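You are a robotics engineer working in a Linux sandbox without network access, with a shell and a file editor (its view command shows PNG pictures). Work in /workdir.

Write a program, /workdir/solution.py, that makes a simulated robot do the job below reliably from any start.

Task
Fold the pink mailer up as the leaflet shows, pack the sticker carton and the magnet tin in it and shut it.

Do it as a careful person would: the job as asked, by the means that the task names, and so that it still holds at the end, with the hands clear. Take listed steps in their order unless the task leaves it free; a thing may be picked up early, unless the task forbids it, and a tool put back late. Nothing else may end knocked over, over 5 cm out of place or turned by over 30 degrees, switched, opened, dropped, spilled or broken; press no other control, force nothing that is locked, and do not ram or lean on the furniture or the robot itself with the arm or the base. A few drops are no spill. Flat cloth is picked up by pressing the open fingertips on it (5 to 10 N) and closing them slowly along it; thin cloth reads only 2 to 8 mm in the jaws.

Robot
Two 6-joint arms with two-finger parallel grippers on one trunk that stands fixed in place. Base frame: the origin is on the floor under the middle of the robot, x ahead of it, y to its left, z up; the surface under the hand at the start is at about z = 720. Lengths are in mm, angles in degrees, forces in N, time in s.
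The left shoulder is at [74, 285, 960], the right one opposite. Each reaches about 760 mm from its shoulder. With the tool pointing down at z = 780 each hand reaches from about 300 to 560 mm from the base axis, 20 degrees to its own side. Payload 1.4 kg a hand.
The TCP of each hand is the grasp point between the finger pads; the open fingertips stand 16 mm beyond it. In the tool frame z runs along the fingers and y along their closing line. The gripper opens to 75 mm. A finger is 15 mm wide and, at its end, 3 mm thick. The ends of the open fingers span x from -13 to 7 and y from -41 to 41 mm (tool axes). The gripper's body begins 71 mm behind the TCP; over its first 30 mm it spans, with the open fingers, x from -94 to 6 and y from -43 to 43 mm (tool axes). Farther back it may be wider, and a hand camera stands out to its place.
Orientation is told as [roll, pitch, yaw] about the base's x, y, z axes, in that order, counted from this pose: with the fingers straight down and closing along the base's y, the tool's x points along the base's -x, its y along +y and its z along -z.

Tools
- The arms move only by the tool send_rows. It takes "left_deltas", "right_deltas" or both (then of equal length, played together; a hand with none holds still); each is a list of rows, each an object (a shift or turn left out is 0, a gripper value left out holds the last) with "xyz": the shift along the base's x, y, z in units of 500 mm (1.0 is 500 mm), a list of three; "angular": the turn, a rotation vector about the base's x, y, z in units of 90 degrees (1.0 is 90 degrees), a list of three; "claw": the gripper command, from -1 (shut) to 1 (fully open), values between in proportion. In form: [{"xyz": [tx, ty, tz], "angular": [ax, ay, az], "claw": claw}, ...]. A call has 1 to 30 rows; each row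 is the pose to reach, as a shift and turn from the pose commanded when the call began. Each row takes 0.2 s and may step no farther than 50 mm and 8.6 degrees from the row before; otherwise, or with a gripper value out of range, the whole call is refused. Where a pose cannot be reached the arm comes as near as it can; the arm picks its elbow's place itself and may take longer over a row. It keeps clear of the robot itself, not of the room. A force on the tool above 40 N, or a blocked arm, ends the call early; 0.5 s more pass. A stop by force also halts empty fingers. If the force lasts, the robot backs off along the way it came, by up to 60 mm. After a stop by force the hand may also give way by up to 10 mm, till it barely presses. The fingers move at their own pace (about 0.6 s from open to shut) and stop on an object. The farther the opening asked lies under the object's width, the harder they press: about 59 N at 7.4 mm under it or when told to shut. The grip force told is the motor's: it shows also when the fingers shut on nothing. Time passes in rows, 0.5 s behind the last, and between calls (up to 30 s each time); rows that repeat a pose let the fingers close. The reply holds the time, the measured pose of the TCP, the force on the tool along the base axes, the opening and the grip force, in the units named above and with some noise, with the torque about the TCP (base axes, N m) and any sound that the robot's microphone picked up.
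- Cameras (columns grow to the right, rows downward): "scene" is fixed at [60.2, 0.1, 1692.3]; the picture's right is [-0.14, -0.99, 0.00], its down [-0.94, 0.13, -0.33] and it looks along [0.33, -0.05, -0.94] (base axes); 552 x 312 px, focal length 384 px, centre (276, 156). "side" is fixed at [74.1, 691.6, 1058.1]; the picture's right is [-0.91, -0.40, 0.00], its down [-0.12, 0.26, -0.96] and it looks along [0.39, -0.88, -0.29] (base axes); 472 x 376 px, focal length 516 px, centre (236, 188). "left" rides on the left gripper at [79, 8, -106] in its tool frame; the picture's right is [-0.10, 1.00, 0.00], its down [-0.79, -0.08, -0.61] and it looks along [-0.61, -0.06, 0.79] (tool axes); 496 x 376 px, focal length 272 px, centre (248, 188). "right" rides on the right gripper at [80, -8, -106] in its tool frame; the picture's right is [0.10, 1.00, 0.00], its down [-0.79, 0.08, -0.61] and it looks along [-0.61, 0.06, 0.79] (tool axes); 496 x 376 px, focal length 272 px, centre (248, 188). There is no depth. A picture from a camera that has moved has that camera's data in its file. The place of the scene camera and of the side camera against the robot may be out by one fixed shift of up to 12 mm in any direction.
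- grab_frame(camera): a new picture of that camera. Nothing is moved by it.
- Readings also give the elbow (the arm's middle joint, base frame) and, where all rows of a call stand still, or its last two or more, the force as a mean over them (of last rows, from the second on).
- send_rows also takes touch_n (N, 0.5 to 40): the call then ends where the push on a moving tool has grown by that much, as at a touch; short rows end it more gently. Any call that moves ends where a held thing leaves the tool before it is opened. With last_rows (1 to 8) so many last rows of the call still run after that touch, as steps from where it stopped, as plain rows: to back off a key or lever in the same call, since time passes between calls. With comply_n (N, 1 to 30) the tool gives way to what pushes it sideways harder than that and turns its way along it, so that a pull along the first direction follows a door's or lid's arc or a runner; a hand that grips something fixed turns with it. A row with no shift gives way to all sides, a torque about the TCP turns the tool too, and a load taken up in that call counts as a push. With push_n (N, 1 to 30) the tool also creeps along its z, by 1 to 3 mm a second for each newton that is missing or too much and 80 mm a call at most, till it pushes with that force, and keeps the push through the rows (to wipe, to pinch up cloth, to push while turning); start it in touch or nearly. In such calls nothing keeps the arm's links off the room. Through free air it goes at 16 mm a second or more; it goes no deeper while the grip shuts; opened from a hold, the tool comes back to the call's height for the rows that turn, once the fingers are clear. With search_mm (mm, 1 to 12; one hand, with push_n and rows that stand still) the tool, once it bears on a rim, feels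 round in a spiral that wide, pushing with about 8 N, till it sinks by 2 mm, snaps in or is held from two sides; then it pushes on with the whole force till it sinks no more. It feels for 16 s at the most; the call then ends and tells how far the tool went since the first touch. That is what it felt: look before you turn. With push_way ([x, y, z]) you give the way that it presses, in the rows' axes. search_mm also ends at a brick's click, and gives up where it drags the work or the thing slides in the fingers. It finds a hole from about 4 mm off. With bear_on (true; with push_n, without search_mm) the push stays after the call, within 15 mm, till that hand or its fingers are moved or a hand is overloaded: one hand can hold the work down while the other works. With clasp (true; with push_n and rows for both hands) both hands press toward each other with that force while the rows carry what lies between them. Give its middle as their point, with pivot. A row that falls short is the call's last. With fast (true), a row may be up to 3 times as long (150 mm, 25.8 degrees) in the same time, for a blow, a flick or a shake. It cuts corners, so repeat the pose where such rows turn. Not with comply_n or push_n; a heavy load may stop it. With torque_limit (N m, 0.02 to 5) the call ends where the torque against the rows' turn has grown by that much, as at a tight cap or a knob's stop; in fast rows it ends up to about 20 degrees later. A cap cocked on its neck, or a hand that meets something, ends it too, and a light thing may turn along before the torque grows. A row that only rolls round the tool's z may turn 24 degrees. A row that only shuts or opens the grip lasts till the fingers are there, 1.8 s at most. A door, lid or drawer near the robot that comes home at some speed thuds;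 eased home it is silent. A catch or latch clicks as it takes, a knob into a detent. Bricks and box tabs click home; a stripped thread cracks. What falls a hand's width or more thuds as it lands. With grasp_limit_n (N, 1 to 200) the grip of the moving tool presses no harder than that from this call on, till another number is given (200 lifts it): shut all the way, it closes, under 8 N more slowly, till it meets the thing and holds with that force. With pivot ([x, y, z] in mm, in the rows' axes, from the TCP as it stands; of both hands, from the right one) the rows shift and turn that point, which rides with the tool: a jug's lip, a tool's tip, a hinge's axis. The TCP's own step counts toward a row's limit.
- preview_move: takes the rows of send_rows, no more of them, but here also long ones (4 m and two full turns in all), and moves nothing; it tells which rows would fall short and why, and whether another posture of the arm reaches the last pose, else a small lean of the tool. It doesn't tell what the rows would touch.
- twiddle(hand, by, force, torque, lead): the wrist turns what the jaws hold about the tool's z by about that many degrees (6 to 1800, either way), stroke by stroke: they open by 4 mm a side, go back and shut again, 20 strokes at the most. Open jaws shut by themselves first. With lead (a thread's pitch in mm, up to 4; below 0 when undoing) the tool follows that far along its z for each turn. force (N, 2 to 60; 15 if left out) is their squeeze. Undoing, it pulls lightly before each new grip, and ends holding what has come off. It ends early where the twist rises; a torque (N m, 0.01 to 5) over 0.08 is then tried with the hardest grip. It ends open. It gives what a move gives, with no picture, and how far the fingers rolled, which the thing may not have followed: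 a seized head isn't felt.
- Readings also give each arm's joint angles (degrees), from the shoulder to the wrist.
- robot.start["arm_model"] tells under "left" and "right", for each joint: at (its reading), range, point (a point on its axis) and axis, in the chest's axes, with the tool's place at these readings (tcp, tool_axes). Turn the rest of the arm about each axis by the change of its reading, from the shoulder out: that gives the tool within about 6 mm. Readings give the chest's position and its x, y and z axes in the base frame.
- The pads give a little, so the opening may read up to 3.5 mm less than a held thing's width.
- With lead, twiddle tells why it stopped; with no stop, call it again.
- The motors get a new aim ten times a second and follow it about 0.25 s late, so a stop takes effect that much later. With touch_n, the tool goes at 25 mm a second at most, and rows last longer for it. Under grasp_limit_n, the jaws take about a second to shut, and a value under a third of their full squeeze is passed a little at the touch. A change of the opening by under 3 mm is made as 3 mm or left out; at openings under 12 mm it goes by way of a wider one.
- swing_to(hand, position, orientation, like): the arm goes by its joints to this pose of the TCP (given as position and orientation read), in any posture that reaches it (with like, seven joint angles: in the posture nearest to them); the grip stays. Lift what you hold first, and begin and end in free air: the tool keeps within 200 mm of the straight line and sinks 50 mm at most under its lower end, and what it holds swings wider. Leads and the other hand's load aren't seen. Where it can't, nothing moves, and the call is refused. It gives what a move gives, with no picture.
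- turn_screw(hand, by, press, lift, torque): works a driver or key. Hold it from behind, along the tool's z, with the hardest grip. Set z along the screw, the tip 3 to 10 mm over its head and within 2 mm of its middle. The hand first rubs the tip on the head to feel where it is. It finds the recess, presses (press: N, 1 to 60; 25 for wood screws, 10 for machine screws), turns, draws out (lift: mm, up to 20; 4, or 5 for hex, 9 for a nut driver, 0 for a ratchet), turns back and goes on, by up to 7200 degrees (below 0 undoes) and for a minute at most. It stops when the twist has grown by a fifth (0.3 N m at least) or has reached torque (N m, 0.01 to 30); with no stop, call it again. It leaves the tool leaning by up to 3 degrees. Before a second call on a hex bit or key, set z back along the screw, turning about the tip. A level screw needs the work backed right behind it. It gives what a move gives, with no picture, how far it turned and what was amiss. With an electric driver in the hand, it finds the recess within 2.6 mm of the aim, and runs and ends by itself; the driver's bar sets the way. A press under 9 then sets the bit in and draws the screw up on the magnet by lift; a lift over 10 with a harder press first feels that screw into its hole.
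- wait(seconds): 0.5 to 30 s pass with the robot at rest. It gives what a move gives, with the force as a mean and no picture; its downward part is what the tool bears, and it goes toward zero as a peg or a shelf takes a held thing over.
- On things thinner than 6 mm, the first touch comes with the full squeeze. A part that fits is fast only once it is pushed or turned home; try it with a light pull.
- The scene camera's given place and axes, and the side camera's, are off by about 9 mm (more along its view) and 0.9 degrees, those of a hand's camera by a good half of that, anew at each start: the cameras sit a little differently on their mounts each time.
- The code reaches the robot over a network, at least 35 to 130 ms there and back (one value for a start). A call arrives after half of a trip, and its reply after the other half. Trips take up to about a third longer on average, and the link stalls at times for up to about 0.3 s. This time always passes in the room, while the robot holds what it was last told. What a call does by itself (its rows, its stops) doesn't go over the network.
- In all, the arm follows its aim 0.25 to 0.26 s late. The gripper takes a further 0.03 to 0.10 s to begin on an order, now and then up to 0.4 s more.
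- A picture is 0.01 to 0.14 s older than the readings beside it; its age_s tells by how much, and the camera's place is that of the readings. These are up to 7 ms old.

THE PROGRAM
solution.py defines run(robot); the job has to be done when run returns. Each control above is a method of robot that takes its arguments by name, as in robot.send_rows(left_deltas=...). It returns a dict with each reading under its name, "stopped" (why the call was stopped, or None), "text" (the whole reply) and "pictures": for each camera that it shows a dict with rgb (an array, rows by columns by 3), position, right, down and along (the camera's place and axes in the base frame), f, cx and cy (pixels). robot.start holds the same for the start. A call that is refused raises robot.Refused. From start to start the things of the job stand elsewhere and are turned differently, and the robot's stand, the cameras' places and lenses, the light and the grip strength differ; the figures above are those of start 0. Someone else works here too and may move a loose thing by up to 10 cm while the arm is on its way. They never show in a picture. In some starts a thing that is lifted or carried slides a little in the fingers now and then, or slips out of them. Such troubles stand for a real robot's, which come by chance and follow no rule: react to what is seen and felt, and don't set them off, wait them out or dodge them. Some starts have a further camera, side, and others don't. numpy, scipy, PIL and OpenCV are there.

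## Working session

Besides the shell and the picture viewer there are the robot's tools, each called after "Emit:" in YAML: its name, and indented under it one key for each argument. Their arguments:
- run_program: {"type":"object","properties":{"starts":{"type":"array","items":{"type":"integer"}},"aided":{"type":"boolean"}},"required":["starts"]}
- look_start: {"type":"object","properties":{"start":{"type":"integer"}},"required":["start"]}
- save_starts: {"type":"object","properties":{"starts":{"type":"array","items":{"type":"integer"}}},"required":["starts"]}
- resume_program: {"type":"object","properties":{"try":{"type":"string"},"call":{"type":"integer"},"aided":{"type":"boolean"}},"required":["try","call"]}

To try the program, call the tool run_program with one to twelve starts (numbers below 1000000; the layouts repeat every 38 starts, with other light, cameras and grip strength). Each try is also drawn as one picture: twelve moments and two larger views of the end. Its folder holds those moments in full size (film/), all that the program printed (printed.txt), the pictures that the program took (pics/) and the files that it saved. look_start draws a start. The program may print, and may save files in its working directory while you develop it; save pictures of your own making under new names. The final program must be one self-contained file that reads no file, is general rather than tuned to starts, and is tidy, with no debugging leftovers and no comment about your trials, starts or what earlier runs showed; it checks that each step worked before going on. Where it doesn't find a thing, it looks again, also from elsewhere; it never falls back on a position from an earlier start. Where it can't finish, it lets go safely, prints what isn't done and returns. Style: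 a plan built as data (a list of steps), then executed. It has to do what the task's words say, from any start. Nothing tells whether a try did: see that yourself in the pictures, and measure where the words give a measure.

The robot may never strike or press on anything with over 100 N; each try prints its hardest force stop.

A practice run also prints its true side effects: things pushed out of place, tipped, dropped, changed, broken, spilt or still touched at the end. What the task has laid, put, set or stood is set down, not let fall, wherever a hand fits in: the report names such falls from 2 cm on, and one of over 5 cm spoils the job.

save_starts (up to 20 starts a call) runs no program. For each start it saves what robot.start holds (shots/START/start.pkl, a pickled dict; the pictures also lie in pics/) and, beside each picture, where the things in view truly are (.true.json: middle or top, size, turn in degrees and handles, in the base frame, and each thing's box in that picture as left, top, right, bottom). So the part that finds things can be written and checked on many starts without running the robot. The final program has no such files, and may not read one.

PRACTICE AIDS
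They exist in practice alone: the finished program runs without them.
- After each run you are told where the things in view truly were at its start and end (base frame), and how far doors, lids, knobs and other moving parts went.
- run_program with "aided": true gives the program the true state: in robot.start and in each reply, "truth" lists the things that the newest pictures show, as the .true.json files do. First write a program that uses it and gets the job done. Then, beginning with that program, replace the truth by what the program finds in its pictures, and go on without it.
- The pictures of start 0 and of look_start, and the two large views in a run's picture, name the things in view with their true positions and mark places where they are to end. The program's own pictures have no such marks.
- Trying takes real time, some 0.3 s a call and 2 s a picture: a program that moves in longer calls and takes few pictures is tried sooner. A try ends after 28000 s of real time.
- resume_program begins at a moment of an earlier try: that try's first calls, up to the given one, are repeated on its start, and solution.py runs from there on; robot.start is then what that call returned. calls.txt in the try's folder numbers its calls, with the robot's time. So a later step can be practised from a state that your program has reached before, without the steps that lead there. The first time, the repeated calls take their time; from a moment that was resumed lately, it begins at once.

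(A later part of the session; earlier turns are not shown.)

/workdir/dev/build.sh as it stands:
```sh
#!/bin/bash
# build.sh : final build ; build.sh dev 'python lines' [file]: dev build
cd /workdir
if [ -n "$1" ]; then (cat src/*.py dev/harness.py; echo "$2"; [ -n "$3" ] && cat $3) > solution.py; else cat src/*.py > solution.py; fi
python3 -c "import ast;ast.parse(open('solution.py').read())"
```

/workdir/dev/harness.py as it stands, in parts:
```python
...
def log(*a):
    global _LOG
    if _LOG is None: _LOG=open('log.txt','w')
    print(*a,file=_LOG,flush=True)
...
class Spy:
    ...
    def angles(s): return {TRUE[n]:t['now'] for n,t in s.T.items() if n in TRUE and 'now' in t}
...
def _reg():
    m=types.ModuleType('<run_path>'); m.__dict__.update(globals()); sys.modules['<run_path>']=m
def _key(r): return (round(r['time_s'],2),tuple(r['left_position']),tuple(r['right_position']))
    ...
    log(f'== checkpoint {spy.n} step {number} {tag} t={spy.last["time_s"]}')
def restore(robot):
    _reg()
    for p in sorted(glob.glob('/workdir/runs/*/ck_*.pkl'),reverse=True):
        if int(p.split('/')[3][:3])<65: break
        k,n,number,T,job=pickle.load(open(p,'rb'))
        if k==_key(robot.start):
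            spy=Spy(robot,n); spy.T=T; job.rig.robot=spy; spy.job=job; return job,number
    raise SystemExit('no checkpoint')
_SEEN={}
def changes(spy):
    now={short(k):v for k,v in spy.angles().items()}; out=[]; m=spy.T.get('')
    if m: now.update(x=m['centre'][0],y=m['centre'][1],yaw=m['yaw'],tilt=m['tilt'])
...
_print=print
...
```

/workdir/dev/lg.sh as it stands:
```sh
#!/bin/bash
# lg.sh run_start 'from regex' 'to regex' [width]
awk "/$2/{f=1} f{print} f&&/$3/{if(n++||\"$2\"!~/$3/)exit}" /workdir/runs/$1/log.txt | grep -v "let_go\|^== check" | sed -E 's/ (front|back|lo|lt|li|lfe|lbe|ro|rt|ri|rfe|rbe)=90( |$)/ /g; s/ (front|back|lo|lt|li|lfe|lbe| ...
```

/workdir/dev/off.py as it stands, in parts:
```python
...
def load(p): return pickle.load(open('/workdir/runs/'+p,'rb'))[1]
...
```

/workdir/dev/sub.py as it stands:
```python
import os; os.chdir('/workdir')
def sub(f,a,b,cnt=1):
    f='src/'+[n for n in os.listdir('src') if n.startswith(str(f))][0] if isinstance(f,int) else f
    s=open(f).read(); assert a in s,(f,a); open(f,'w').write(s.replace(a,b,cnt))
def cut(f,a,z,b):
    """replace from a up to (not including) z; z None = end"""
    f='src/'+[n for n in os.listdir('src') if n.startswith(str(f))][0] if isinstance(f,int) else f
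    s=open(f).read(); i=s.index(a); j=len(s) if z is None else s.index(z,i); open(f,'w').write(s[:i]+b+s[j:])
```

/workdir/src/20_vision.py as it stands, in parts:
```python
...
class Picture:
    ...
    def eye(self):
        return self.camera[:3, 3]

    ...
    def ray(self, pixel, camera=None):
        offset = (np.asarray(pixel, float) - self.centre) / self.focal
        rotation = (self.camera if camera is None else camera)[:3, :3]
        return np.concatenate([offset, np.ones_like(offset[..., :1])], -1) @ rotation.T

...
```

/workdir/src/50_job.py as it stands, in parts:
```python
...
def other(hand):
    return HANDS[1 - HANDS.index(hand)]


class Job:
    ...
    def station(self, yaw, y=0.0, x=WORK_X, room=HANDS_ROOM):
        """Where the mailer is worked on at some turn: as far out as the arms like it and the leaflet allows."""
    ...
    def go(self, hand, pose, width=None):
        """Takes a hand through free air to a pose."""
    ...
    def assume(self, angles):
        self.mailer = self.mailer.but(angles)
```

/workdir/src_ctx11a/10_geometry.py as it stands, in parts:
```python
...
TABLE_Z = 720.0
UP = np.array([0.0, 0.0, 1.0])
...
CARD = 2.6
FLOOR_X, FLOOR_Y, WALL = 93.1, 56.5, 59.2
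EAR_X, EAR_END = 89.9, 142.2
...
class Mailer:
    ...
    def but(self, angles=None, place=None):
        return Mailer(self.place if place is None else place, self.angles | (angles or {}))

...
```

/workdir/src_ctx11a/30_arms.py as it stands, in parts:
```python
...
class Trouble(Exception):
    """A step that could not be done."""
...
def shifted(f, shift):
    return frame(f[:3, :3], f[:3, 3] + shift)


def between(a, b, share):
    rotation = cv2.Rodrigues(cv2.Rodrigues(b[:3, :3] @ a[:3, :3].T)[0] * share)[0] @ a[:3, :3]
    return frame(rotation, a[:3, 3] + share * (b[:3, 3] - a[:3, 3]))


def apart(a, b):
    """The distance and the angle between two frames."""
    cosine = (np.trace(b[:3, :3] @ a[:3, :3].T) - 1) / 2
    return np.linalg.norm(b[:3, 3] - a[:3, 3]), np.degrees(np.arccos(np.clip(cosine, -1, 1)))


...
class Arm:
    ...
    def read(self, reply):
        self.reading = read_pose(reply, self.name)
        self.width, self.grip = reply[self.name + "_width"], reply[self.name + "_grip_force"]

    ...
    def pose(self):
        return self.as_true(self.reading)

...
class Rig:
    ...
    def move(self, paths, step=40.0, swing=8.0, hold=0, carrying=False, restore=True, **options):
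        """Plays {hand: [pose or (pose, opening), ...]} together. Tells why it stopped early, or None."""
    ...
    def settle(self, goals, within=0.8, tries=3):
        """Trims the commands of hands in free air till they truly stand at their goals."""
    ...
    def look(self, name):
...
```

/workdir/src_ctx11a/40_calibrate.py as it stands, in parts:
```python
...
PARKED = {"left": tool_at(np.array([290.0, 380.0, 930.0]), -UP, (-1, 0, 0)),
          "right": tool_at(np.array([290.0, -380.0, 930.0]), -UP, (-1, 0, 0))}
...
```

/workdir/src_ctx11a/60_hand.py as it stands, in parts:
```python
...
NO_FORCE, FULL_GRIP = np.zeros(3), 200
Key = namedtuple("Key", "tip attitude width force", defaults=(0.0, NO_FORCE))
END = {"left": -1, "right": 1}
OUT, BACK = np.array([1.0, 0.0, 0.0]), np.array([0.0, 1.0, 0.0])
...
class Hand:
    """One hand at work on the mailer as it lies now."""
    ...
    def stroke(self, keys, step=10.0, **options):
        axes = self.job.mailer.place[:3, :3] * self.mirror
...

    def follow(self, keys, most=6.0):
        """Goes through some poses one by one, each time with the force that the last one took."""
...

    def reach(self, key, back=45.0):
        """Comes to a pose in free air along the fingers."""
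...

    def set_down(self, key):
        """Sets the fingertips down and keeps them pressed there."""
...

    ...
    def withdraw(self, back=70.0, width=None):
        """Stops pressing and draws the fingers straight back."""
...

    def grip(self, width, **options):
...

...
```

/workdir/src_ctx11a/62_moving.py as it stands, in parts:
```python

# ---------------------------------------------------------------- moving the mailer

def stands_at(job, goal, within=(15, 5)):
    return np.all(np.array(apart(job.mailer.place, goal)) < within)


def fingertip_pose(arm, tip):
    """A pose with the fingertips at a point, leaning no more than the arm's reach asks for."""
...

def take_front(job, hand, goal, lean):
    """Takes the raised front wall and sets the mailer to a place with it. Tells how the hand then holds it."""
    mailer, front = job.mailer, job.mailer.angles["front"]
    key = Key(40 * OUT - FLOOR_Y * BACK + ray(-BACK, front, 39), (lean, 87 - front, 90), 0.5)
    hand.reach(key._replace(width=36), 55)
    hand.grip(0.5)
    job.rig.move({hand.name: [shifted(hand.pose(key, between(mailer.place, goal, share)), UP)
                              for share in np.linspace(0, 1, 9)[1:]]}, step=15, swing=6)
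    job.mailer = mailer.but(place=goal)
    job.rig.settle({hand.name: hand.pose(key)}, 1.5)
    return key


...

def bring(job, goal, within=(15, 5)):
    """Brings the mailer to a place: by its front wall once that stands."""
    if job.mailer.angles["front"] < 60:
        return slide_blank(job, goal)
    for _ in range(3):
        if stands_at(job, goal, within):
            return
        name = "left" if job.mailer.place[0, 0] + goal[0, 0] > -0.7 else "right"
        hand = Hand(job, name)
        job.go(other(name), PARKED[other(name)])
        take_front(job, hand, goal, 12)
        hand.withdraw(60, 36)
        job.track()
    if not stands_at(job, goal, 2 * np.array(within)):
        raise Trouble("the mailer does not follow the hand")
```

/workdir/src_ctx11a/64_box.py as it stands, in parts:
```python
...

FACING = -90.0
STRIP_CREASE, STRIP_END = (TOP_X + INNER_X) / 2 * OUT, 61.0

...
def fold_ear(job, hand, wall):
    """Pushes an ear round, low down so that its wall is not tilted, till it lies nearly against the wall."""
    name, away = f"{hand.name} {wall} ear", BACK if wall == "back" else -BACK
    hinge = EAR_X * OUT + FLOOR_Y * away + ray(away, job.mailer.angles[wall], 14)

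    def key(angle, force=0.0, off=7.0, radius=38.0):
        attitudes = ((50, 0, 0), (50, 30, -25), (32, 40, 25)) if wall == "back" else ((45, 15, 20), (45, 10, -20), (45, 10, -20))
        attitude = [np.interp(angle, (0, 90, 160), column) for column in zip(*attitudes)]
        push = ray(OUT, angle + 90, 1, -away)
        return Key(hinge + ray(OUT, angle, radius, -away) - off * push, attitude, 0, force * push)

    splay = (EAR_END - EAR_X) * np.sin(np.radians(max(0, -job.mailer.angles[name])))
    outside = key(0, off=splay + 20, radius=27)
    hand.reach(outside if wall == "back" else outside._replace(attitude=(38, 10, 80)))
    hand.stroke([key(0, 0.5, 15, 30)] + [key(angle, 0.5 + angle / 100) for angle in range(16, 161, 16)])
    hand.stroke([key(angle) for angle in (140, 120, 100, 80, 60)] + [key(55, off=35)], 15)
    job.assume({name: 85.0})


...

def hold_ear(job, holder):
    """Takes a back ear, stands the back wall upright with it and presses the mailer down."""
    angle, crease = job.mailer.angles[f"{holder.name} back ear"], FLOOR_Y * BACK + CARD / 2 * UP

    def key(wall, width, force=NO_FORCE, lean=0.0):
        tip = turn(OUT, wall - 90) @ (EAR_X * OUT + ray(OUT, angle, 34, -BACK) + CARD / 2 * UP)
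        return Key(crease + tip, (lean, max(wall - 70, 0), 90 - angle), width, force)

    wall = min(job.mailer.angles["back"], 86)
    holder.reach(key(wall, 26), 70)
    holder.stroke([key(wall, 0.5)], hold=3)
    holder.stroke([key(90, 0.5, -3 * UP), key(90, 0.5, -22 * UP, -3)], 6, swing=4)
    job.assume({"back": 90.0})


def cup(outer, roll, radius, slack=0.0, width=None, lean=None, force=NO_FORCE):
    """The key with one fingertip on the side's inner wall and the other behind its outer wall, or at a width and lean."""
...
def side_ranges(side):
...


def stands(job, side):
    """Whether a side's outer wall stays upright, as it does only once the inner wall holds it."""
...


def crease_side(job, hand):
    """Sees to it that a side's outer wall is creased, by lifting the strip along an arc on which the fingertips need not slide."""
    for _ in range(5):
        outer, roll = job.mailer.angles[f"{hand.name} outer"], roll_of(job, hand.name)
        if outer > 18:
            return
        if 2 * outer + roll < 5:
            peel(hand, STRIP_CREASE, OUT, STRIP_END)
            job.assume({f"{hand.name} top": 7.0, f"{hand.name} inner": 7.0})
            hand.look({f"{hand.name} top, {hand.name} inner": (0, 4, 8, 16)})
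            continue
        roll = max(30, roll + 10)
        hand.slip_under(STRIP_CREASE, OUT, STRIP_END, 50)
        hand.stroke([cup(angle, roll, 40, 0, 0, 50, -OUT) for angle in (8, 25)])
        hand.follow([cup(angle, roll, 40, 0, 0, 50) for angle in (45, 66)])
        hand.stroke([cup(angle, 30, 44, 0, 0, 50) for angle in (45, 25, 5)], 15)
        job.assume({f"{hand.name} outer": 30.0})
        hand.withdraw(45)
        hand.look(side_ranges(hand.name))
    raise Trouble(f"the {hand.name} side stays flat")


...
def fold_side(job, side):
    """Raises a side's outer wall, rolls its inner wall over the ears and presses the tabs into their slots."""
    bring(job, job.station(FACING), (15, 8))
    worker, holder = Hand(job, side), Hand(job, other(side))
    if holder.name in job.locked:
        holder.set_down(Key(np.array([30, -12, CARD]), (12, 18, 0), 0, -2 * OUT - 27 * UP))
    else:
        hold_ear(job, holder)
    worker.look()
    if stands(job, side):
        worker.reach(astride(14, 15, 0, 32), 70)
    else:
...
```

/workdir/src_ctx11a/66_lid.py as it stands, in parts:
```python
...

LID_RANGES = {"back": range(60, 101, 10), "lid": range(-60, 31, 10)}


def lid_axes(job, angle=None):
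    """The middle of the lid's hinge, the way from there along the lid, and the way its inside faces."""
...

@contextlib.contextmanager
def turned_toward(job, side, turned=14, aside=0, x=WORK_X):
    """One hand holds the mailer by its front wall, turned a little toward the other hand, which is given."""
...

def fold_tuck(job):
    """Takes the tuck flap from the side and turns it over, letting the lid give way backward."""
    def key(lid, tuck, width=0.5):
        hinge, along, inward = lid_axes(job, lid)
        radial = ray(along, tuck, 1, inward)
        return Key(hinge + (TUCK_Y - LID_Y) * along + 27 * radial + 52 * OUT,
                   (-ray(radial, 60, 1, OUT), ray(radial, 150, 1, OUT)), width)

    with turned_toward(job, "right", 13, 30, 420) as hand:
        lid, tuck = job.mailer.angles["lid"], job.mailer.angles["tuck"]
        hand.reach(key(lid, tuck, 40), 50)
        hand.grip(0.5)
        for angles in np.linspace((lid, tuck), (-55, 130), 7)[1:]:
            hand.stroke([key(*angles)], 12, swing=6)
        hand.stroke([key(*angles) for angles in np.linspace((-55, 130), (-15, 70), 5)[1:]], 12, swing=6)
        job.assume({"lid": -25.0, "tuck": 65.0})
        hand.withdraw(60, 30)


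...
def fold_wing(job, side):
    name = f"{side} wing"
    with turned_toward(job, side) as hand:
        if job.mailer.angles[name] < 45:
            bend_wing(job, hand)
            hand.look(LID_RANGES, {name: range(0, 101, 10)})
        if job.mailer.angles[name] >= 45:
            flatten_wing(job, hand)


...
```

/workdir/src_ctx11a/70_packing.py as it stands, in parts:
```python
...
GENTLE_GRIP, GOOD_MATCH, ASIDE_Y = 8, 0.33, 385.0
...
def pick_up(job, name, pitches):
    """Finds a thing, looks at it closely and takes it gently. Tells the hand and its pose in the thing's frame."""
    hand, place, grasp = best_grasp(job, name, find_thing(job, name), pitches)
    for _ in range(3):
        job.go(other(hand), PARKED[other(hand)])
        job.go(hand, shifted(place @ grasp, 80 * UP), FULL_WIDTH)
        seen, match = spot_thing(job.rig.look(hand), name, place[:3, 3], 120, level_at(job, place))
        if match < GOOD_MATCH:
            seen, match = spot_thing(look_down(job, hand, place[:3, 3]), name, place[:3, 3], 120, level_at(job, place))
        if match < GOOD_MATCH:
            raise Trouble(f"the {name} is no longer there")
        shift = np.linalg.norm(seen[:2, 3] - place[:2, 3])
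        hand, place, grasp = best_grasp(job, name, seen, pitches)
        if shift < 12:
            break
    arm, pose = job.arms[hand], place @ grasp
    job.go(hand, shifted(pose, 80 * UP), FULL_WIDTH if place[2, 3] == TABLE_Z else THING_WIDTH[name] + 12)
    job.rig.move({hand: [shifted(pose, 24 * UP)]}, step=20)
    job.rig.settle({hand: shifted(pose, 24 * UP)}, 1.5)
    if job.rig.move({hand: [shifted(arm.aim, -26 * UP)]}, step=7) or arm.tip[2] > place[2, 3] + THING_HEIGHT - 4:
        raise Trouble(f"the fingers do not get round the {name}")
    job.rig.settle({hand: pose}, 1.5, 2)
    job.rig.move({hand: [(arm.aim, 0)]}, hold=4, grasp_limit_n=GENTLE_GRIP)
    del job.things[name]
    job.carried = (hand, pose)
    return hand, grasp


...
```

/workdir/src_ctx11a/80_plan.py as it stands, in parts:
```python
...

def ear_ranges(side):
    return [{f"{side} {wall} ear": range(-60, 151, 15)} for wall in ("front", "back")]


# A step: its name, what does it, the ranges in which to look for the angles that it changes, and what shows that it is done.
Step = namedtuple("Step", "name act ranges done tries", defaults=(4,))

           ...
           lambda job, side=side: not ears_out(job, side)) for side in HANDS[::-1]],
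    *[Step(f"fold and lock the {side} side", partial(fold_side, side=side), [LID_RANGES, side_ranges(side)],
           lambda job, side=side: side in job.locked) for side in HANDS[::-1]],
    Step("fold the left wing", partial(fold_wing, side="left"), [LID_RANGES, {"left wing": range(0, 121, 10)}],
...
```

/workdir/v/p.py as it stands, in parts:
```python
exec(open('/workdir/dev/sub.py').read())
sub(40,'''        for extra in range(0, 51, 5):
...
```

```bash
cd /workdir; cat > /tmp/e2.py <<'EOF'
exec(open('/workdir/dev/sub.py').read())
cut(62,'def take_front','def bring','''def on_front(angle, lean, force=NO_FORCE):
    """The key with the shut fingers on the front wall."""
    return Key(40 * OUT - FLOOR_Y * BACK + ray(-BACK, angle, 39), (lean, 87 - angle, 90), 0.5, force)


def take_front(job, hand, goal, lean):
    """Takes the raised front wall and sets the mailer to a place with it."""
    mailer, key = job.mailer, on_front(job.mailer.angles["front"], lean)
    hand.reach(key._replace(width=36), 55)
    hand.grip(0.5)
    job.rig.move({hand.name: [shifted(hand.pose(key, between(mailer.place, goal, share)), UP)
                              for share in np.linspace(0, 1, 9)[1:]]}, step=15, swing=6)
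    job.mailer = mailer.but(place=goal)
    job.rig.settle({hand.name: hand.pose(key)}, 1.5)


@contextlib.contextmanager
def held_for(job, side, goal, angle=None):
    """One hand sets the mailer to a place and holds it down by its front wall for the other hand, which is given."""
    worker, holder = Hand(job, side), Hand(job, other(side))
    job.go(side, PARKED[side])
    take_front(job, holder, goal, 42)
    holder.stroke([on_front(angle or job.mailer.angles["front"], 42, -15 * UP)], 6)
    worker.look(LID_RANGES)
    yield worker
    job.go(side, PARKED[side])
    holder.withdraw(60, 30)


''')
sub(62,'''# ---------------------------------------------------------------- moving the mailer

''','''# ---------------------------------------------------------------- moving the mailer

FACING = -90.0
LID_RANGES = {"back": range(60, 101, 10), "lid": range(-60, 31, 10)}


''')
sub(64,'FACING = -90.0\n','')
sub(66,'''
LID_RANGES = {"back": range(60, 101, 10), "lid": range(-60, 31, 10)}

''','')
cut(66,'@contextlib.contextmanager','def fold_tuck','')
sub(66,'with turned_toward(job, "right", 13, 30, 420) as hand:','with held_for(job, "right", job.station(FACING - 13, 30, 420)) as hand:')
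sub(66,'with turned_toward(job, side) as hand:','with held_for(job, side, job.station(FACING - 14 * END[side])) as hand:')
cut(64,'    splay = (EAR_END','def hold_ear','''    angle = job.mailer.angles[name]
    if angle > 35:
        hand.reach(key(angle, off=18, radius=32))
    else:
        outside = key(0, off=(EAR_END - EAR_X) * np.sin(np.radians(max(0, -angle))) + 20, radius=27)
        hand.reach(outside if wall == "back" else outside._replace(attitude=(38, 10, 80)))
        hand.stroke([key(0, 0.5, 15, 30), key(16, 0.6)])
        hand.follow([key(angle) for angle in (32, 48, 64)], 3)
        angle = 64
    hand.stroke([key(angle, 0.5 + angle / 100) for angle in np.linspace(angle, 166, 8)[1:]])
    hand.stroke([key(angle, radius=29) for angle in (140, 120, 100, 80, 60)] + [key(55, off=35, radius=29)], 15)
    job.assume({name: 85.0})
    hand.withdraw(20)


def ear_ranges(side):
    return [{f"{side} {wall} ear": range(-60, 151, 15)} for wall in ("front", "back")]


def ears_out(job, side):
    return [wall for wall in ("back", "front") if job.mailer.angles[f"{side} {wall} ear"] < 80]


def fold_ears(job, side):
    """Folds a side's ears in, with the front wall held a little outward so that its ear clears the card below."""
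    place = job.station(FACING, room=(218, -200 * END[side], 55))
    bring(job, place, (40, 20))
    with held_for(job, side, place, 84) as hand:
        for wall in ears_out(job, side):
            fold_ear(job, hand, wall)


''')
cut(80,'def ear_ranges','# A step','')
sub(64,'''    bring(job, job.station(FACING), (15, 8))
''','''    if ears_out(job, side) and not stands(job, side):
        return fold_ears(job, side)
    bring(job, job.station(FACING), (15, 8))
''')
sub(80,'''[LID_RANGES, side_ranges(side)],
           lambda job, side=side: side in job.locked)''','''[LID_RANGES, side_ranges(side)] + ear_ranges(side),
           lambda job, side=side: side in job.locked, 6)''')
sub(64,'''cup(angle, roll, 40, 0, 0, 50, -OUT)''','cup(angle, roll, 36, 0, 0, 50, -OUT)')
sub(64,'''cup(angle, roll, 40, 0, 0, 50)''','cup(angle, roll, 36, 0, 0, 50)')
sub(70,'''    if job.rig.move({hand: [shifted(arm.aim, -26 * UP)]}''','''    seen, match = spot_thing(job.rig.look(hand), name, place[:3, 3], 120, place[2, 3])
    if match > GOOD_MATCH and apart(seen, place)[0] > 12:
        raise Trouble(f"the {name} has been moved")
    if job.rig.move({hand: [shifted(arm.aim, -26 * UP)]}''')
sub(80,'defaults=(4,)','defaults=(5,)')
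sub('dev/harness.py','NOTE=[]\n','''_spot=spot_thing
def spot_thing(picture,name,middle,reach,level=TABLE_Z):
    r=_spot(picture,name,middle,reach,level)
    if r[0] is not None: log('   spot',name,'eye z %.0f reach %d match %.2f off %.0f'%(picture.eye[2],reach,r[1],np.linalg.norm(r[0][:2,3]-middle[:2])))
    return r
NOTE=[]
''')
EOF
python3 /tmp/e2.py; cat dev/dry.py | head -70; dev/build.sh dev 'UNTIL=7'; ls runs/068_start0/ck* runs/068_start31/ck*
```

```text
"""kinematic dry run of the whole plan on given starts: crashes, reach, row limits, clearances"""
exec(open('/workdir/dev/off.py').read())
import json,traceback,collections
g=m.__dict__; R=Rotation
class Refused(Exception): pass
def where(): return '/'.join(f.name for f in traceback.extract_stack() if f.filename=='<string>' and f.name not in ('look','move','send','stroke','travel','<module>','carry_out','<lambda>','attempt'))
class Mock:
    Refused=Refused
    def __init__(s,n): s.start=pickle.load(open(f'/workdir/shots/{n}/start.pkl','rb')); s.t=0; s.n=0; s.warn={}
    def note(s,kind,v):
        k=(kind,s.step[-12:]+':'+where()); s.warn[k]=min(v,s.warn.get(k,99))
    def reply(s,text=''):
        r={'time_s':s.t,'stopped':None,'text':text}
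        for h in HANDS:
            T=s.P[h]; r[h+'_position']=T[:3,3]; r[h+'_orientation']=R.from_matrix(T[:3,:3]@TOOL_DOWN.T).as_euler('xyz',degrees=True)
            r[h+'_width']=s.W[h]; r[h+'_ft_force']=[0,0,0]; r[h+'_torque']=[0,0,0]; r[h+'_grip_force']=0; r[h+'_joint angles']=[0]*7
        return r
    def send_rows(s,**k):
        s.n+=1; job=s.job; w=where()
        for h in HANDS:
            T0=last=s.C[h]; a=job.arms[h]
            for i,row in enumerate(k.get(h+'_deltas',[])):
                T=frame(R.from_rotvec(np.array(row['angular'])*90,degrees=True).as_matrix()@T0[:3,:3],T0[:3,3]+500*np.array(row['xyz']))
                d,an=apart(last,T)
                if d>50 or an>8.6: raise Refused(f'step {d:.0f} {an:.1f}')
                last=T; s.W[h]=(row['claw']+1)*37.5
                if i%2==0 or i==len(k[h+'_deltas'])-1:
                    p=a.as_true(T); B=a.balls(p,s.W[h])
                    if beam_gap(B)<0: s.note('beam',beam_gap(B))
                    if a.margin(p)<0: s.note('joint',a.margin(p))
                    if job.leaflet is not None:
                        v=gap(B,balls_at(apply(job.leaflet,LEAFLET_GRID),17))
                        if v<10: s.note('leaflet',v)
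                    if 'carry' not in w:
                        for n,pl in s.things.items():
                            v=gap(B,balls_at(apply(pl,THING_GRID),10))
                            if v<5 and n not in job.packed: s.note(n,v)
                    if w.endswith('go') or w.endswith('carry/move'):
                        v=gap(B,balls_at(card_points(job.mailer),3)) if job.mailer else 99
                        if v<-1: s.note('card',v)
            s.P[h]=last; s.C[h]=last
            dz=TABLE_Z+55*('hold_ridge' in w)-apply(a.as_true(last),TIP)[2]
            if dz>0: s.P[h]=shifted(last,(0,0,dz))
            if h+'_deltas' in k and w.endswith('seat_tabs/grip'): s.W[h]=9
            if h+'_deltas' in k and 'carry' in w:
                name=[f.f_locals['name'] for f,_ in traceback.walk_stack(None) if f.f_code.co_name=='carry'][0]
                if s.W[h]<1: s.W[h]=THING_WIDTH[name]; s.things[name]=frame(a.as_true(last)[:3,:3]@TOOL_DOWN,apply(a.as_true(last),TIP)*(1,1,0)+(0,0,720))
        v=gap(*[a.balls(a.as_true(s.P[h]),s.W[h]) for h,a in job.arms.items()])
        if v<3: s.note('hands',v)
        s.t+=.2*len(k.get('left_deltas') or k.get('right_deltas'))+.5
        return s.reply('heard: click, click' if 'seat_tabs' in w else '')
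    def grab_frame(s,camera): s.n+=1; return {'pictures':{camera:s.start['pictures'][camera]}}
    def swing_to(s,**k): return s.reply()
    def wait(s,seconds): return s.reply()
def track(self,*a,hands=HANDS,**k):
    for h in hands: self.watch(h)
Job.track=track; find_leaflet0=find_leaflet
for n in map(int,sys.argv[1:]):
    mock=Mock(n); job=mock.job=Job(mock); mock.P={h:a.command.copy() for h,a in job.arms.items()}; mock.C=dict(mock.P); mock.W={h:a.width for h,a in job.arms.items()}
    T={t['name']:t for t in json.load(open(f'/workdir/shots/{n}/pics/000_scene.true.json'))['things']}
    mock.things={k:on_table(*T[N]['centre'][:2],T[N]['yaw']) for k,N in (('carton','sticker carton'),('tin','magnet tin'))}
    g['spot_thing']=lambda p,name,mid,reach,level=720:(on_table(*mock.things[name][:2,3],yaw_of(mock.things[name])),1.0)
    M=Mailer(on_table(*T['pink mailer']['centre'][:2],T['pink mailer']['yaw']))
    def cal(rig,guess):
        for name,arm in rig.arms.items():
            V=viewpoints(arm,apply(guess.place,BLANK_MIDDLE))
            if len(V)<4: print('  few views',name,len(V))
            for pose in V+[PARKED[name]]: rig.travel(name,[pose],75)
        return M
    p0=Picture(mock.start['pictures']['scene']); [hide_balls(p0,a.balls()) for a in job.arms.values()]; LF=find_leaflet0(p0,M); g['find_leaflet']=lambda *a:LF
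runs/068_start0/ck_0001.pkl
runs/068_start0/ck_0025.pkl
runs/068_start0/ck_0045.pkl
runs/068_start0/ck_0048.pkl
runs/068_start0/ck_0135.pkl
runs/068_start0/ck_0193.pkl
runs/068_start0/ck_0230.pkl
runs/068_start0/ck_0268.pkl
runs/068_start0/ck_0299.pkl
runs/068_start0/ck_0379.pkl
runs/068_start0/ck_0460.pkl
runs/068_start0/ck_0542.pkl
runs/068_start31/ck_0001.pkl
runs/068_start31/ck_0025.pkl
runs/068_start31/ck_0046.pkl
runs/068_start31/ck_0053.pkl
runs/068_start31/ck_0157.pkl
runs/068_start31/ck_0212.pkl
runs/068_start31/ck_0252.pkl
runs/068_start31/ck_0289.pkl
runs/068_start31/ck_0371.pkl
runs/068_start31/ck_0469.pkl
runs/068_start31/ck_0554.pkl
```

```bash
cd /workdir; tail -22 dev/dry.py; timeout 500 python3 dev/dry.py 0 3 8 31 2>&1 | cut -c1-400
```

```text
Job.track=track; find_leaflet0=find_leaflet
for n in map(int,sys.argv[1:]):
    mock=Mock(n); job=mock.job=Job(mock); mock.P={h:a.command.copy() for h,a in job.arms.items()}; mock.C=dict(mock.P); mock.W={h:a.width for h,a in job.arms.items()}
    T={t['name']:t for t in json.load(open(f'/workdir/shots/{n}/pics/000_scene.true.json'))['things']}
    mock.things={k:on_table(*T[N]['centre'][:2],T[N]['yaw']) for k,N in (('carton','sticker carton'),('tin','magnet tin'))}
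    g['spot_thing']=lambda p,name,mid,reach,level=720:(on_table(*mock.things[name][:2,3],yaw_of(mock.things[name])),1.0)
    M=Mailer(on_table(*T['pink mailer']['centre'][:2],T['pink mailer']['yaw']))
    def cal(rig,guess):
        for name,arm in rig.arms.items():
            V=viewpoints(arm,apply(guess.place,BLANK_MIDDLE))
            if len(V)<4: print('  few views',name,len(V))
            for pose in V+[PARKED[name]]: rig.travel(name,[pose],75)
        return M
    p0=Picture(mock.start['pictures']['scene']); [hide_balls(p0,a.balls()) for a in job.arms.values()]; LF=find_leaflet0(p0,M); g['find_leaflet']=lambda *a:LF
    g['calibrate']=cal; g['find_blank']=lambda p:M
    try:
        for step in PLAN:
            mock.step=step.name
            if not carry_out(job,step): print('  FAILED',step.name); break
        let_go(job)
    except Exception: print(traceback.format_exc()[-700:])
    print(n,'t=%.0f calls %d'%(mock.t,mock.n),'x',job.station(0)[0,3].round(),job.station(-90)[0,3].round(),'; '.join(f'{k[0]} {k[1]} {v:.0f}' for k,v in mock.warn.items()))
0 t=778 calls 476 x 408.0 408.0 
3 t=815 calls 507 x 408.0 408.0 
8 t=793 calls 490 x 408.0 408.0 
31 t=798 calls 490 x 408.0 408.0 
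```

Emit:
resume_program:
  try: "068_start0"
  call: 193
  aided: true

```text
start 0: the program crashed; ended at 265 s after 0 calls; force stops 0; side effects: none; picture: runs/069_start0/film.png
truly, at the start (base frame, mm): pink mailer middle [371.0, -136.0, 721.0], turned -17.0 degrees; sticker carton middle [348.0, 199.0, 728.0], turned -45.0 degrees; pink mailer inside top [373.0, -132.0, 723.0], turned -17.0 degrees; magnet tin middle [403.0, -407.0, 728.0], turned -75.0 degrees; pink mailer left back ear middle [287.0, -21.0, 721.0], turned to 0.0 degrees (shut 90.0, open 0.0); pink mailer left lid wing middle [323.0, 58.0, 721.0], turned to 0.0 degrees (shut 90.0, open 0.0); pink mailer left wall top middle [223.0, -90.0, 721.0], turned to -0.0 degrees (shut 90.0, open 0.0); pink mailer left outer wall middle [254.0, -99.0, 721.0], turned to -0.0 degrees (shut 90.0, open 0.0); pink mailer left inner wall middle [192.0, -80.0, 721.0], turned to -0.0 degrees (shut 90.0, open 0.0); pink mailer back wall middle [397.0, -54.0, 721.0], turned to -0.0 degrees (shut 90.0, open 0.0); pink mailer lid middle [422.0, 27.0, 721.0], turned to -0.0 degrees (shut 90.0, open 0.0); pink mailer tuck flap middle [446.0, 104.0, 721.0], turned to 0.0 degrees (shut 90.0, open 0.0); pink mailer left front ear middle [237.0, -183.0, 721.0], turned to -0.0 degrees (shut 90.0, open 0.0); pink mailer front wall middle [346.0, -218.0, 721.0], turned to 0.0 degrees (shut 90.0, open 0.0); pink mailer right lid wing middle [521.0, -3.0, 721.0], turned to 0.0 degrees (shut 90.0, open 0.0); pink mailer right back ear middle [506.0, -89.0, 721.0], turned to 0.0 degrees (shut 90.0, open 0.0)
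truly, at the end (base frame, mm): pink mailer middle [405.0, -45.0, 721.0], turned -2.0 degrees; sticker carton middle [438.0, 382.0, 728.0], turned 0.0 degrees; pink mailer inside top [405.0, -41.0, 723.0], turned -2.0 degrees; magnet tin middle [403.0, -407.0, 728.0], turned -75.0 degrees; pink mailer left lid wing middle [305.0, 52.0, 823.0], turned to 0.1 degrees (shut 90.0, open 0.0); pink mailer tuck flap middle [410.0, 96.0, 887.0], turned to 13.2 degrees (shut 90.0, open 0.0); pink mailer left front ear middle [295.0, -115.0, 750.0], turned to -42.4 degrees (shut 90.0, open 0.0); pink mailer front wall middle [404.0, -101.0, 751.0], turned to 89.6 degrees (shut 90.0, open 0.0); pink mailer lid middle [408.0, 49.0, 822.0], turned to -38.7 degrees (shut 90.0, open 0.0); pink mailer left back ear middle [299.0, 33.0, 749.0], turned to -42.2 degrees (shut 90.0, open 0.0); pink mailer left outer wall middle [282.0, -41.0, 722.0], turned to 0.0 degrees (shut 90.0, open 0.0); pink mailer back wall middle [407.0, 13.0, 751.0], turned to 88.6 degrees (shut 90.0, open 0.0); pink mailer left wall top middle [250.0, -40.0, 722.0], turned to -0.0 degrees (shut 90.0, open 0.0); pink mailer right front ear middle [511.0, -121.0, 750.0], turned to -42.4 degrees (shut 90.0, open 0.0); pink mailer left inner wall middle [217.0, -39.0, 722.0], turned to -0.0 degrees (shut 90.0, open 0.0); pink mailer right lid wing middle [512.0, 46.0, 823.0], turned to 0.0 degrees (shut 90.0, open 0.0)
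truly, parts that move: pink mailer left back ear turns from 90 (shut) to 0 (open) degrees: 0 at the start, -78.9 to 0 on the way, -42.2 at the end; pink mailer left lid wing turns from 90 (shut) to 0 (open) degrees: 0 at the start, 0 to 0.1 on the way, 0.1 at the end; pink mailer left wall top turns from 90 (shut) to 0 (open) degrees: -0 at the start, -0 to -0 on the way, -0 at the end; pink mailer left outer wall turns from 90 (shut) to 0 (open) degrees: -0 at the start, -0 to -0 on the way, 0 at the end; pink mailer left inner wall turns from 90 (shut) to 0 (open) degrees: -0 at the start, -0 to -0 on the way, -0 at the end; pink mailer back wall turns from 90 (shut) to 0 (open) degrees: -0 at the start, -0 to 161.7 on the way, 88.6 at the end; pink mailer lid turns from 90 (shut) to 0 (open) degrees: -0 at the start, -73.9 to 14.4 on the way, -38.7 at the end; pink mailer tuck flap turns from 90 (shut) to 0 (open) degrees: 0 at the start, 0 to 40.1 on the way, 13.2 at the end
no checkpoint
```

```bash
cd /workdir; sed -n 190,198p runs/068_start0/calls.txt | cut -c1-100; grep -n "checkpoint\|REFUSED" runs/068_start0/log.txt | head -8; cat runs/069_start0/printed.txt; sed -n 209,216p runs/068_start31/calls.txt | cut -c1-100;  grep -n "checkpoint\|REFUSED" runs/068_start31/log.txt | head -8
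```

```text
190 262.7 s grab_frame
191 262.9 s grab_frame
192 263.0 s grab_frame
193 264.7 s wait
194 266.7 s send_rows
195 268.9 s send_rows
196 270.4 s send_rows
197 271.3 s send_rows
198 272.7 s send_rows
1:== checkpoint 1 step 0 find the blank and the leaflet t=1.1
15:== checkpoint 25 step 1 put the carton out of the way t=38.4
26:== checkpoint 45 step 2 put the tin out of the way t=62.4
29:== checkpoint 48 step 3 raise the front wall t=63.9
89:== checkpoint 135 step 4 raise the back wall t=174.0
135:== checkpoint 193 step 5 fold the right ears in t=264.7
157:== checkpoint 230 step 6 fold the left ears in t=335.6
178:== checkpoint 268 step 6 retry t=406.0
no checkpoint
209 293.6 s grab_frame
210 293.7 s grab_frame
211 293.9 s grab_frame
212 295.6 s wait
213 297.6 s send_rows
214 299.9 s send_rows
215 301.3 s send_rows
216 302.1 s send_rows
1:== checkpoint 1 step 0 find the blank and the leaflet t=1.1
15:== checkpoint 25 step 1 put the carton out of the way t=38.3
27:== checkpoint 46 step 2 put the tin out of the way t=63.7
30:== checkpoint 53 step 3 raise the front wall t=67.3
101:== checkpoint 157 step 4 raise the back wall t=208.7
143:== checkpoint 212 step 5 fold the right ears in t=295.6
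165:== checkpoint 252 step 6 fold the left ears in t=368.8
186:== checkpoint 289 step 7 fold and lock the right side t=439.4
```

```bash
cd /workdir; cat > /tmp/e3.py <<'EOF'
exec(open('/workdir/dev/sub.py').read())
cut('dev/harness.py','def restore','_SEEN={}','''def restore(robot):
    _reg(); best=(1e9,); me=np.hstack(_key(robot.start))
    for p in sorted(glob.glob('/workdir/runs/*/ck_*.pkl'),reverse=True):
        if int(p.split('/')[3][:3])<67: break
        rec=pickle.load(open(p,'rb')); d=np.abs(np.hstack(rec[0])-me)*([5]+[1]*6)
        if d.sum()<best[0]: best=(d.sum(),p,rec)
    k,n,number,T,job=best[2]
    if best[0]>0.01: _print('restored',best[1],'off',best[0],k,_key(robot.start))
    if best[0]>15: raise SystemExit('no checkpoint')
    spy=Spy(robot,n); spy.T=T; job.rig.robot=spy; spy.job=job; return job,number
''')
EOF
python3 /tmp/e3.py; dev/build.sh dev 'UNTIL=7'
```

```text
(no output)
```

Emit:
resume_program:
  try: "068_start0"
  call: 193
  aided: true

```text
start 0: the program ran to its end; ended at 434 s after 100 calls; force stops 0; side effects: none; picture: runs/070_start0/film.png
truly, at the start (base frame, mm): pink mailer middle [371.0, -136.0, 721.0], turned -17.0 degrees; sticker carton middle [348.0, 199.0, 728.0], turned -45.0 degrees; pink mailer inside top [373.0, -132.0, 723.0], turned -17.0 degrees; magnet tin middle [403.0, -407.0, 728.0], turned -75.0 degrees; pink mailer left back ear middle [287.0, -21.0, 721.0], turned to 0.0 degrees (shut 90.0, open 0.0); pink mailer left lid wing middle [323.0, 58.0, 721.0], turned to 0.0 degrees (shut 90.0, open 0.0); pink mailer left wall top middle [223.0, -90.0, 721.0], turned to -0.0 degrees (shut 90.0, open 0.0); pink mailer left outer wall middle [254.0, -99.0, 721.0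], turned to -0.0 degrees (shut 90.0, open 0.0); pink mailer left inner wall middle [192.0, -80.0, 721.0], turned to -0.0 degrees (shut 90.0, open 0.0); pink mailer back wall middle [397.0, -54.0, 721.0], turned to -0.0 degrees (shut 90.0, open 0.0); pink mailer lid middle [422.0, 27.0, 721.0], turned to -0.0 degrees (shut 90.0, open 0.0); pink mailer tuck flap middle [446.0, 104.0, 721.0], turned to 0.0 degrees (shut 90.0, open 0.0); pink mailer left front ear middle [237.0, -183.0, 721.0], turned to -0.0 degrees (shut 90.0, open 0.0); pink mailer front wall middle [346.0, -218.0, 721.0], turned to 0.0 degrees (shut 90.0, open 0.0); pink mailer right lid wing middle [521.0, -3.0, 721.0], turned to 0.0 degrees (shut 90.0, open 0.0); pink mailer right back ear middle [506.0, -89.0, 721.0], turned to 0.0 degrees (shut 90.0, open 0.0)
truly, at the end (base frame, mm): pink mailer middle [403.0, 1.0, 721.0], turned -91.0 degrees; sticker carton middle [438.0, 382.0, 728.0], turned 0.0 degrees; pink mailer inside top [407.0, 1.0, 723.0], turned -91.0 degrees; magnet tin middle [403.0, -407.0, 728.0], turned -75.0 degrees; pink mailer right front ear middle [369.0, -89.0, 751.0], turned to 89.1 degrees (shut 90.0, open 0.0); pink mailer left front ear middle [371.0, 92.0, 751.0], turned to 88.8 degrees (shut 90.0, open 0.0); pink mailer right back ear middle [442.0, -92.0, 755.0], turned to 82.5 degrees (shut 90.0, open 0.0); pink mailer left back ear middle [443.0, 93.0, 755.0], turned to 84.6 degrees (shut 90.0, open 0.0); pink mailer right lid wing middle [518.0, -104.0, 811.0], turned to 0.0 degrees (shut 90.0, open 0.0); pink mailer front wall middle [345.0, 2.0, 751.0], turned to 87.2 degrees (shut 90.0, open 0.0); pink mailer right outer wall middle [402.0, -122.0, 722.0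], turned to 0.7 degrees (shut 90.0, open 0.0); pink mailer left lid wing middle [520.0, 104.0, 811.0], turned to 0.1 degrees (shut 90.0, open 0.0); pink mailer right wall top middle [401.0, -155.0, 722.0], turned to -0.0 degrees (shut 90.0, open 0.0); pink mailer left outer wall middle [404.0, 124.0, 722.0], turned to 0.7 degrees (shut 90.0, open 0.0); pink mailer left wall top middle [404.0, 157.0, 722.0], turned to -0.0 degrees (shut 90.0, open 0.0); pink mailer right inner wall middle [401.0, -187.0, 723.0], turned to 0.0 degrees (shut 90.0, open 0.0)
truly, parts that move: pink mailer left back ear turns from 90 (shut) to 0 (open) degrees: 0 at the start, -42.2 to 162.6 on the way, 84.6 at the end; pink mailer left lid wing turns from 90 (shut) to 0 (open) degrees: 0 at the start, 0 to 0.1 on the way, 0.1 at the end; pink mailer left wall top turns from 90 (shut) to 0 (open) degrees: -0 at the start, -0 to -0 on the way, -0 at the end; pink mailer left outer wall turns from 90 (shut) to 0 (open) degrees: -0 at the start, -0 to 1.7 on the way, 0.7 at the end; pink mailer left inner wall turns from 90 (shut) to 0 (open) degrees: -0 at the start, -0 to -0 on the way, 0 at the end; pink mailer back wall turns from 90 (shut) to 0 (open) degrees: -0 at the start, -0 to 88.6 on the way, 75.5 at the end; pink mailer lid turns from 90 (shut) to 0 (open) degrees: -0 at the start, -39.8 to -0 on the way, -39.8 at the end; pink mailer tuck flap turns from 90 (shut) to 0 (open) degrees: 0 at the start, 0 to 13.2 on the way, 13.2 at the end
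restored /workdir/runs/068_start0/ck_0193.pkl off 0.7999999999999119 (264.7, (271.6, 114.7, 937.2), (342.9, -149.3, 918.5)) (264.7, (271.7, 114.5, 937.3), (342.7, -149.3, 918.3))
end 6 (404,-2,-90) err(1,-3,1) front=87 back=76 lid=-40 tuck=14 lfe=88 lbe=84 rfe=88 rbe=82 real 266s
```

```bash
cd /workdir; dev/lg.sh 070_start0 '#### fold the right ears in try 1' 'STEP 6' 140
```

```text
#### fold the right ears in try 1
195 go r(-109,-331,207.9) w0 F(0,0,2) | lbe=-42 back=89 lid=-39 tuck=13 lfe=-42 rbe=-42 rfe=-42 x=405 y=-45 yaw=-2 Cx=438 Cy=382 Cz=728 Tx=4
197 reach l(-43,-57,40.2) w36 F(0,0,0)
199 grip l(-39,-58,40.3) w2.5 g58 F(0,0,0) | front=92 y=-50
200 take_front l(-53,83,39.1) w2.5 g59 F(0,0,1) | back=81 x=411 y=-3 yaw=-90
201 settle l(-41,-58,39.3) w2.5 g59 F(0,0,0) | x=405 y=3
204 withdraw l(-40,-59,40.0) w2.5 g60 F(0,0,0)
205 grip l(-41,-59,39.1) w36 F(0,0,1)
206 withdraw l(-53,-59,94.3) w36 F(0,0,2)
[211] LOOK 0.88 n 942 1s (407,0,-90) err(2,-3,0) front=91 back=81 lid=-39 tuck=13 lfe=-42 lbe=-41 rfe=-43 rbe=-40
214 reach l(-42,-58,40.4) w36 F(1,0,-1)
216 grip l(-39,-54,39.1) w2.5 g59 F(1,0,-1) | rbe=-40 x=408
217 take_front l(-40,-54,39.2) w2.5 g60 F(-1,0,1)
218 held_for l(-44,-63,36.6) w2.5 g59 F(1,0,-16) | lbe=-41 front=87 x=405 y=6
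[221] LOOK 0.84 n 497 1s (407,3,-90) err(2,-3,0) front=87 back=81 lid=-38 tuck=14 lfe=-42 lbe=-41 rfe=-44 rbe=-40
223 reach r(117,112,16.4) w0 F(0,0,0)
225 fold_ear r(127,64,13.4) w0 F(2,-3,1) | back=83 front=92 rbe=4 x=403 tilt=5
226 follow r(127,58,18.6) w0 F(2,-4,1) | lo=2 front=96 ro=2 tilt=8
227 follow r(126,56,19.1) w0 F(0,-5,0) | rbe=8
228 follow r(114,16,5.1) w0 F(0,-2,1) | front=87 rbe=64 tilt=0
229 fold_ear r(60,41,10.8) w0 F(-1,3,0) | back=74 rbe=160 rfe=-34 tilt=2
230 fold_ear r(134,56,14.8) w0 F(0,0,0) | rbe=83
231 withdraw r(148,51,23.8) w0 F(1,-1,1)
233 reach r(119,-115,13.7) w0 F(-1,1,-3)
236 fold_ear r(127,-52,16.7) w0 F(0,1,0) | rfe=30
237 follow r(125,-43,15.6) w0 F(0,0,0) | rfe=39
238 follow r(121,-34,14.7) w0 F(-1,1,0) | rfe=48
239 follow r(114,-25,14.4) w0 F(-1,0,0) | rfe=62
240 fold_ear r(56,-46,11.9) w0 F(-1,-1,-1) | rfe=170
241 fold_ear r(134,-53,11.9) w0 F(1,0,1) | rfe=89
242 withdraw r(147,-55,24.2) w0 F(2,0,2)
244 withdraw l(-38,-61,38.9) w2.5 g59 F(-1,0,0)
245 grip l(-39,-62,38.7) w29 F(0,0,-1) | back=76
246 withdraw l(-81,-63,80.1) w29 F(0,0,1)
[251] LOOK 0.87 n 923 3s (406,3,-90) err(2,-2,0) front=88 back=76 lid=-40 tuck=15 lfe=-43 lbe=-39 rfe=89 rbe=82
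STEP 5 @194 fold the right ears in: ok x1 (406,3,-90) err(2,-2,0) front=88 back=76 lid=-40 tuck=15 lfe=-43 lbe=-39 rfe=89 rbe=82 
#### fold the left ears in try 1
255 reach r(41,-58,40.2) w36 F(-1,0,-1)
257 grip r(39,-57,38.7) w2.5 g59 F(0,0,-1) | lbe=-39 front=91
258 take_front r(43,-55,38.3) w2.5 g59 F(1,0,1) | lbe=-38 y=3
259 held_for r(44,-63,36.0) w2.5 g59 F(0,0,-15) | back=78 front=88 y=1
[262] LOOK 0.85 n 451 1s (403,-1,-90) err(0,-2,0) front=88 back=78 lid=-40 tuck=15 lfe=-43 lbe=-37 rfe=93 rbe=83
264 reach l(-119,111,16.7) w0 F(1,0,0)
266 fold_ear l(-127,53,10.7) w0 F(-1,0,1) | lbe=21 back=86 tilt=0
267 follow l(-127,45,12.4) w0 F(0,0,0) | lbe=32
268 follow l(-123,38,12.2) w0 F(1,0,0) | lbe=41
269 follow l(-115,28,10.3) w0 F(1,0,0) | lbe=60
270 fold_ear l(-57,45,16.4) w0 F(2,4,-3) | lbe=163 back=76 lfe=-26
271 fold_ear l(-136,55,15.2) w0 F(0,0,0) | lbe=85 lfe=-33
272 withdraw l(-151,50,25.2) w0 F(-1,0,1)
274 reach l(-119,-115,14.8) w0 F(2,1,-5)
277 fold_ear l(-128,-52,15.1) w0 F(0,0,0) | lfe=29
278 follow l(-125,-44,13.9) w0 F(0,0,0) | lfe=37
279 follow l(-121,-38,13.9) w0 F(0,1,0) | lfe=45
280 follow l(-115,-24,14.7) w0 F(2,1,-1) | lfe=60
281 fold_ear l(-57,-45,11.1) w0 F(2,-1,-1) | lfe=170
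282 fold_ear l(-135,-54,11.4) w0 F(-1,0,1) | lfe=89
283 withdraw l(-150,-56,23.2) w0 F(-1,0,1)
285 withdraw r(39,-58,37.8) w2.5 g60 F(1,0,0)
286 grip r(41,-59,37.1) w29 F(0,0,0)
287 withdraw r(82,-59,79.3) w29 F(0,0,1)
[292] LOOK 0.86 n 869 3s (404,-2,-90) err(1,-3,1) front=87 back=76 lid=-40 tuck=14 lfe=88 lbe=84 rfe=88 rbe=82
STEP 6 @252 fold the left ears in: ok x1 (404,-2,-90) err(1,-3,1) front=87 back=76 lid=-40 tuck=14 lfe=88 lbe=84 rfe=88 rbe=82 
```

```bash
cd /workdir; cat > /tmp/e4.py <<'EOF'
exec(open('/workdir/dev/sub.py').read())
cut(62,'def on_front','def bring','''def take_front(job, hand, goal, lean):
    """Takes the raised front wall and sets the mailer to a place with it. Tells how the hand then holds it."""
    mailer, front = job.mailer, job.mailer.angles["front"]
    key = Key(40 * OUT - FLOOR_Y * BACK + ray(-BACK, front, 39), (lean, 87 - front, 90), 0.5)
    hand.reach(key._replace(width=36), 55)
    hand.grip(0.5)
    job.rig.move({hand.name: [shifted(hand.pose(key, between(mailer.place, goal, share)), UP)
                              for share in np.linspace(0, 1, 9)[1:]]}, step=15, swing=6)
    job.mailer = mailer.but(place=goal)
    job.rig.settle({hand.name: hand.pose(key)}, 1.5)
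    return key


@contextlib.contextmanager
def held_for(job, side, goal):
    """One hand sets the mailer to a place and holds it down by its front wall for the other hand, which is given."""
    worker, holder = Hand(job, side), Hand(job, other(side))
    job.go(side, PARKED[side])
    holder.stroke([take_front(job, holder, goal, 42)._replace(force=-15 * UP)], 6)
    worker.look(LID_RANGES)
    yield worker
    job.go(side, PARKED[side])
    holder.withdraw(60, 30)


''')
cut(64,'def fold_ears','def hold_ear','''def fold_ears(job, side):
    """Folds a side's ears in. The other hand holds the floor down and keeps the front wall from tilting inward."""
    bring(job, job.station(FACING, room=(218, -200 * END[side], 55)), (9, 5))
    worker, holder = Hand(job, side), Hand(job, other(side))
    key = Key(np.array([42, -27, CARD]), (0, 10, 0), 30, -22 * UP)
    holder.set_down(key)
    holder.stroke([key._replace(attitude=(0, 22, 0))], swing=6)
    for wall in ears_out(job, side):
        fold_ear(job, worker, wall)
    worker.withdraw(50)
    holder.stroke([key], swing=6)
    holder.withdraw()


''')
sub(64,'np.linspace(angle, 166, 8)[1:]','np.linspace(angle, 166 if wall == "back" else 160, 8)[1:]')
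sub(64,'''    job.assume({name: 85.0})
    hand.withdraw(20)
''','''    job.assume({name: 85.0})
''')
EOF
python3 /tmp/e4.py; dev/build.sh dev 'UNTIL=7'; timeout 500 python3 dev/dry.py 0 3 2>&1 | cut -c1-400
```

```text
0 t=771 calls 474 x 408.0 408.0 
3 t=791 calls 495 x 408.0 408.0 
```

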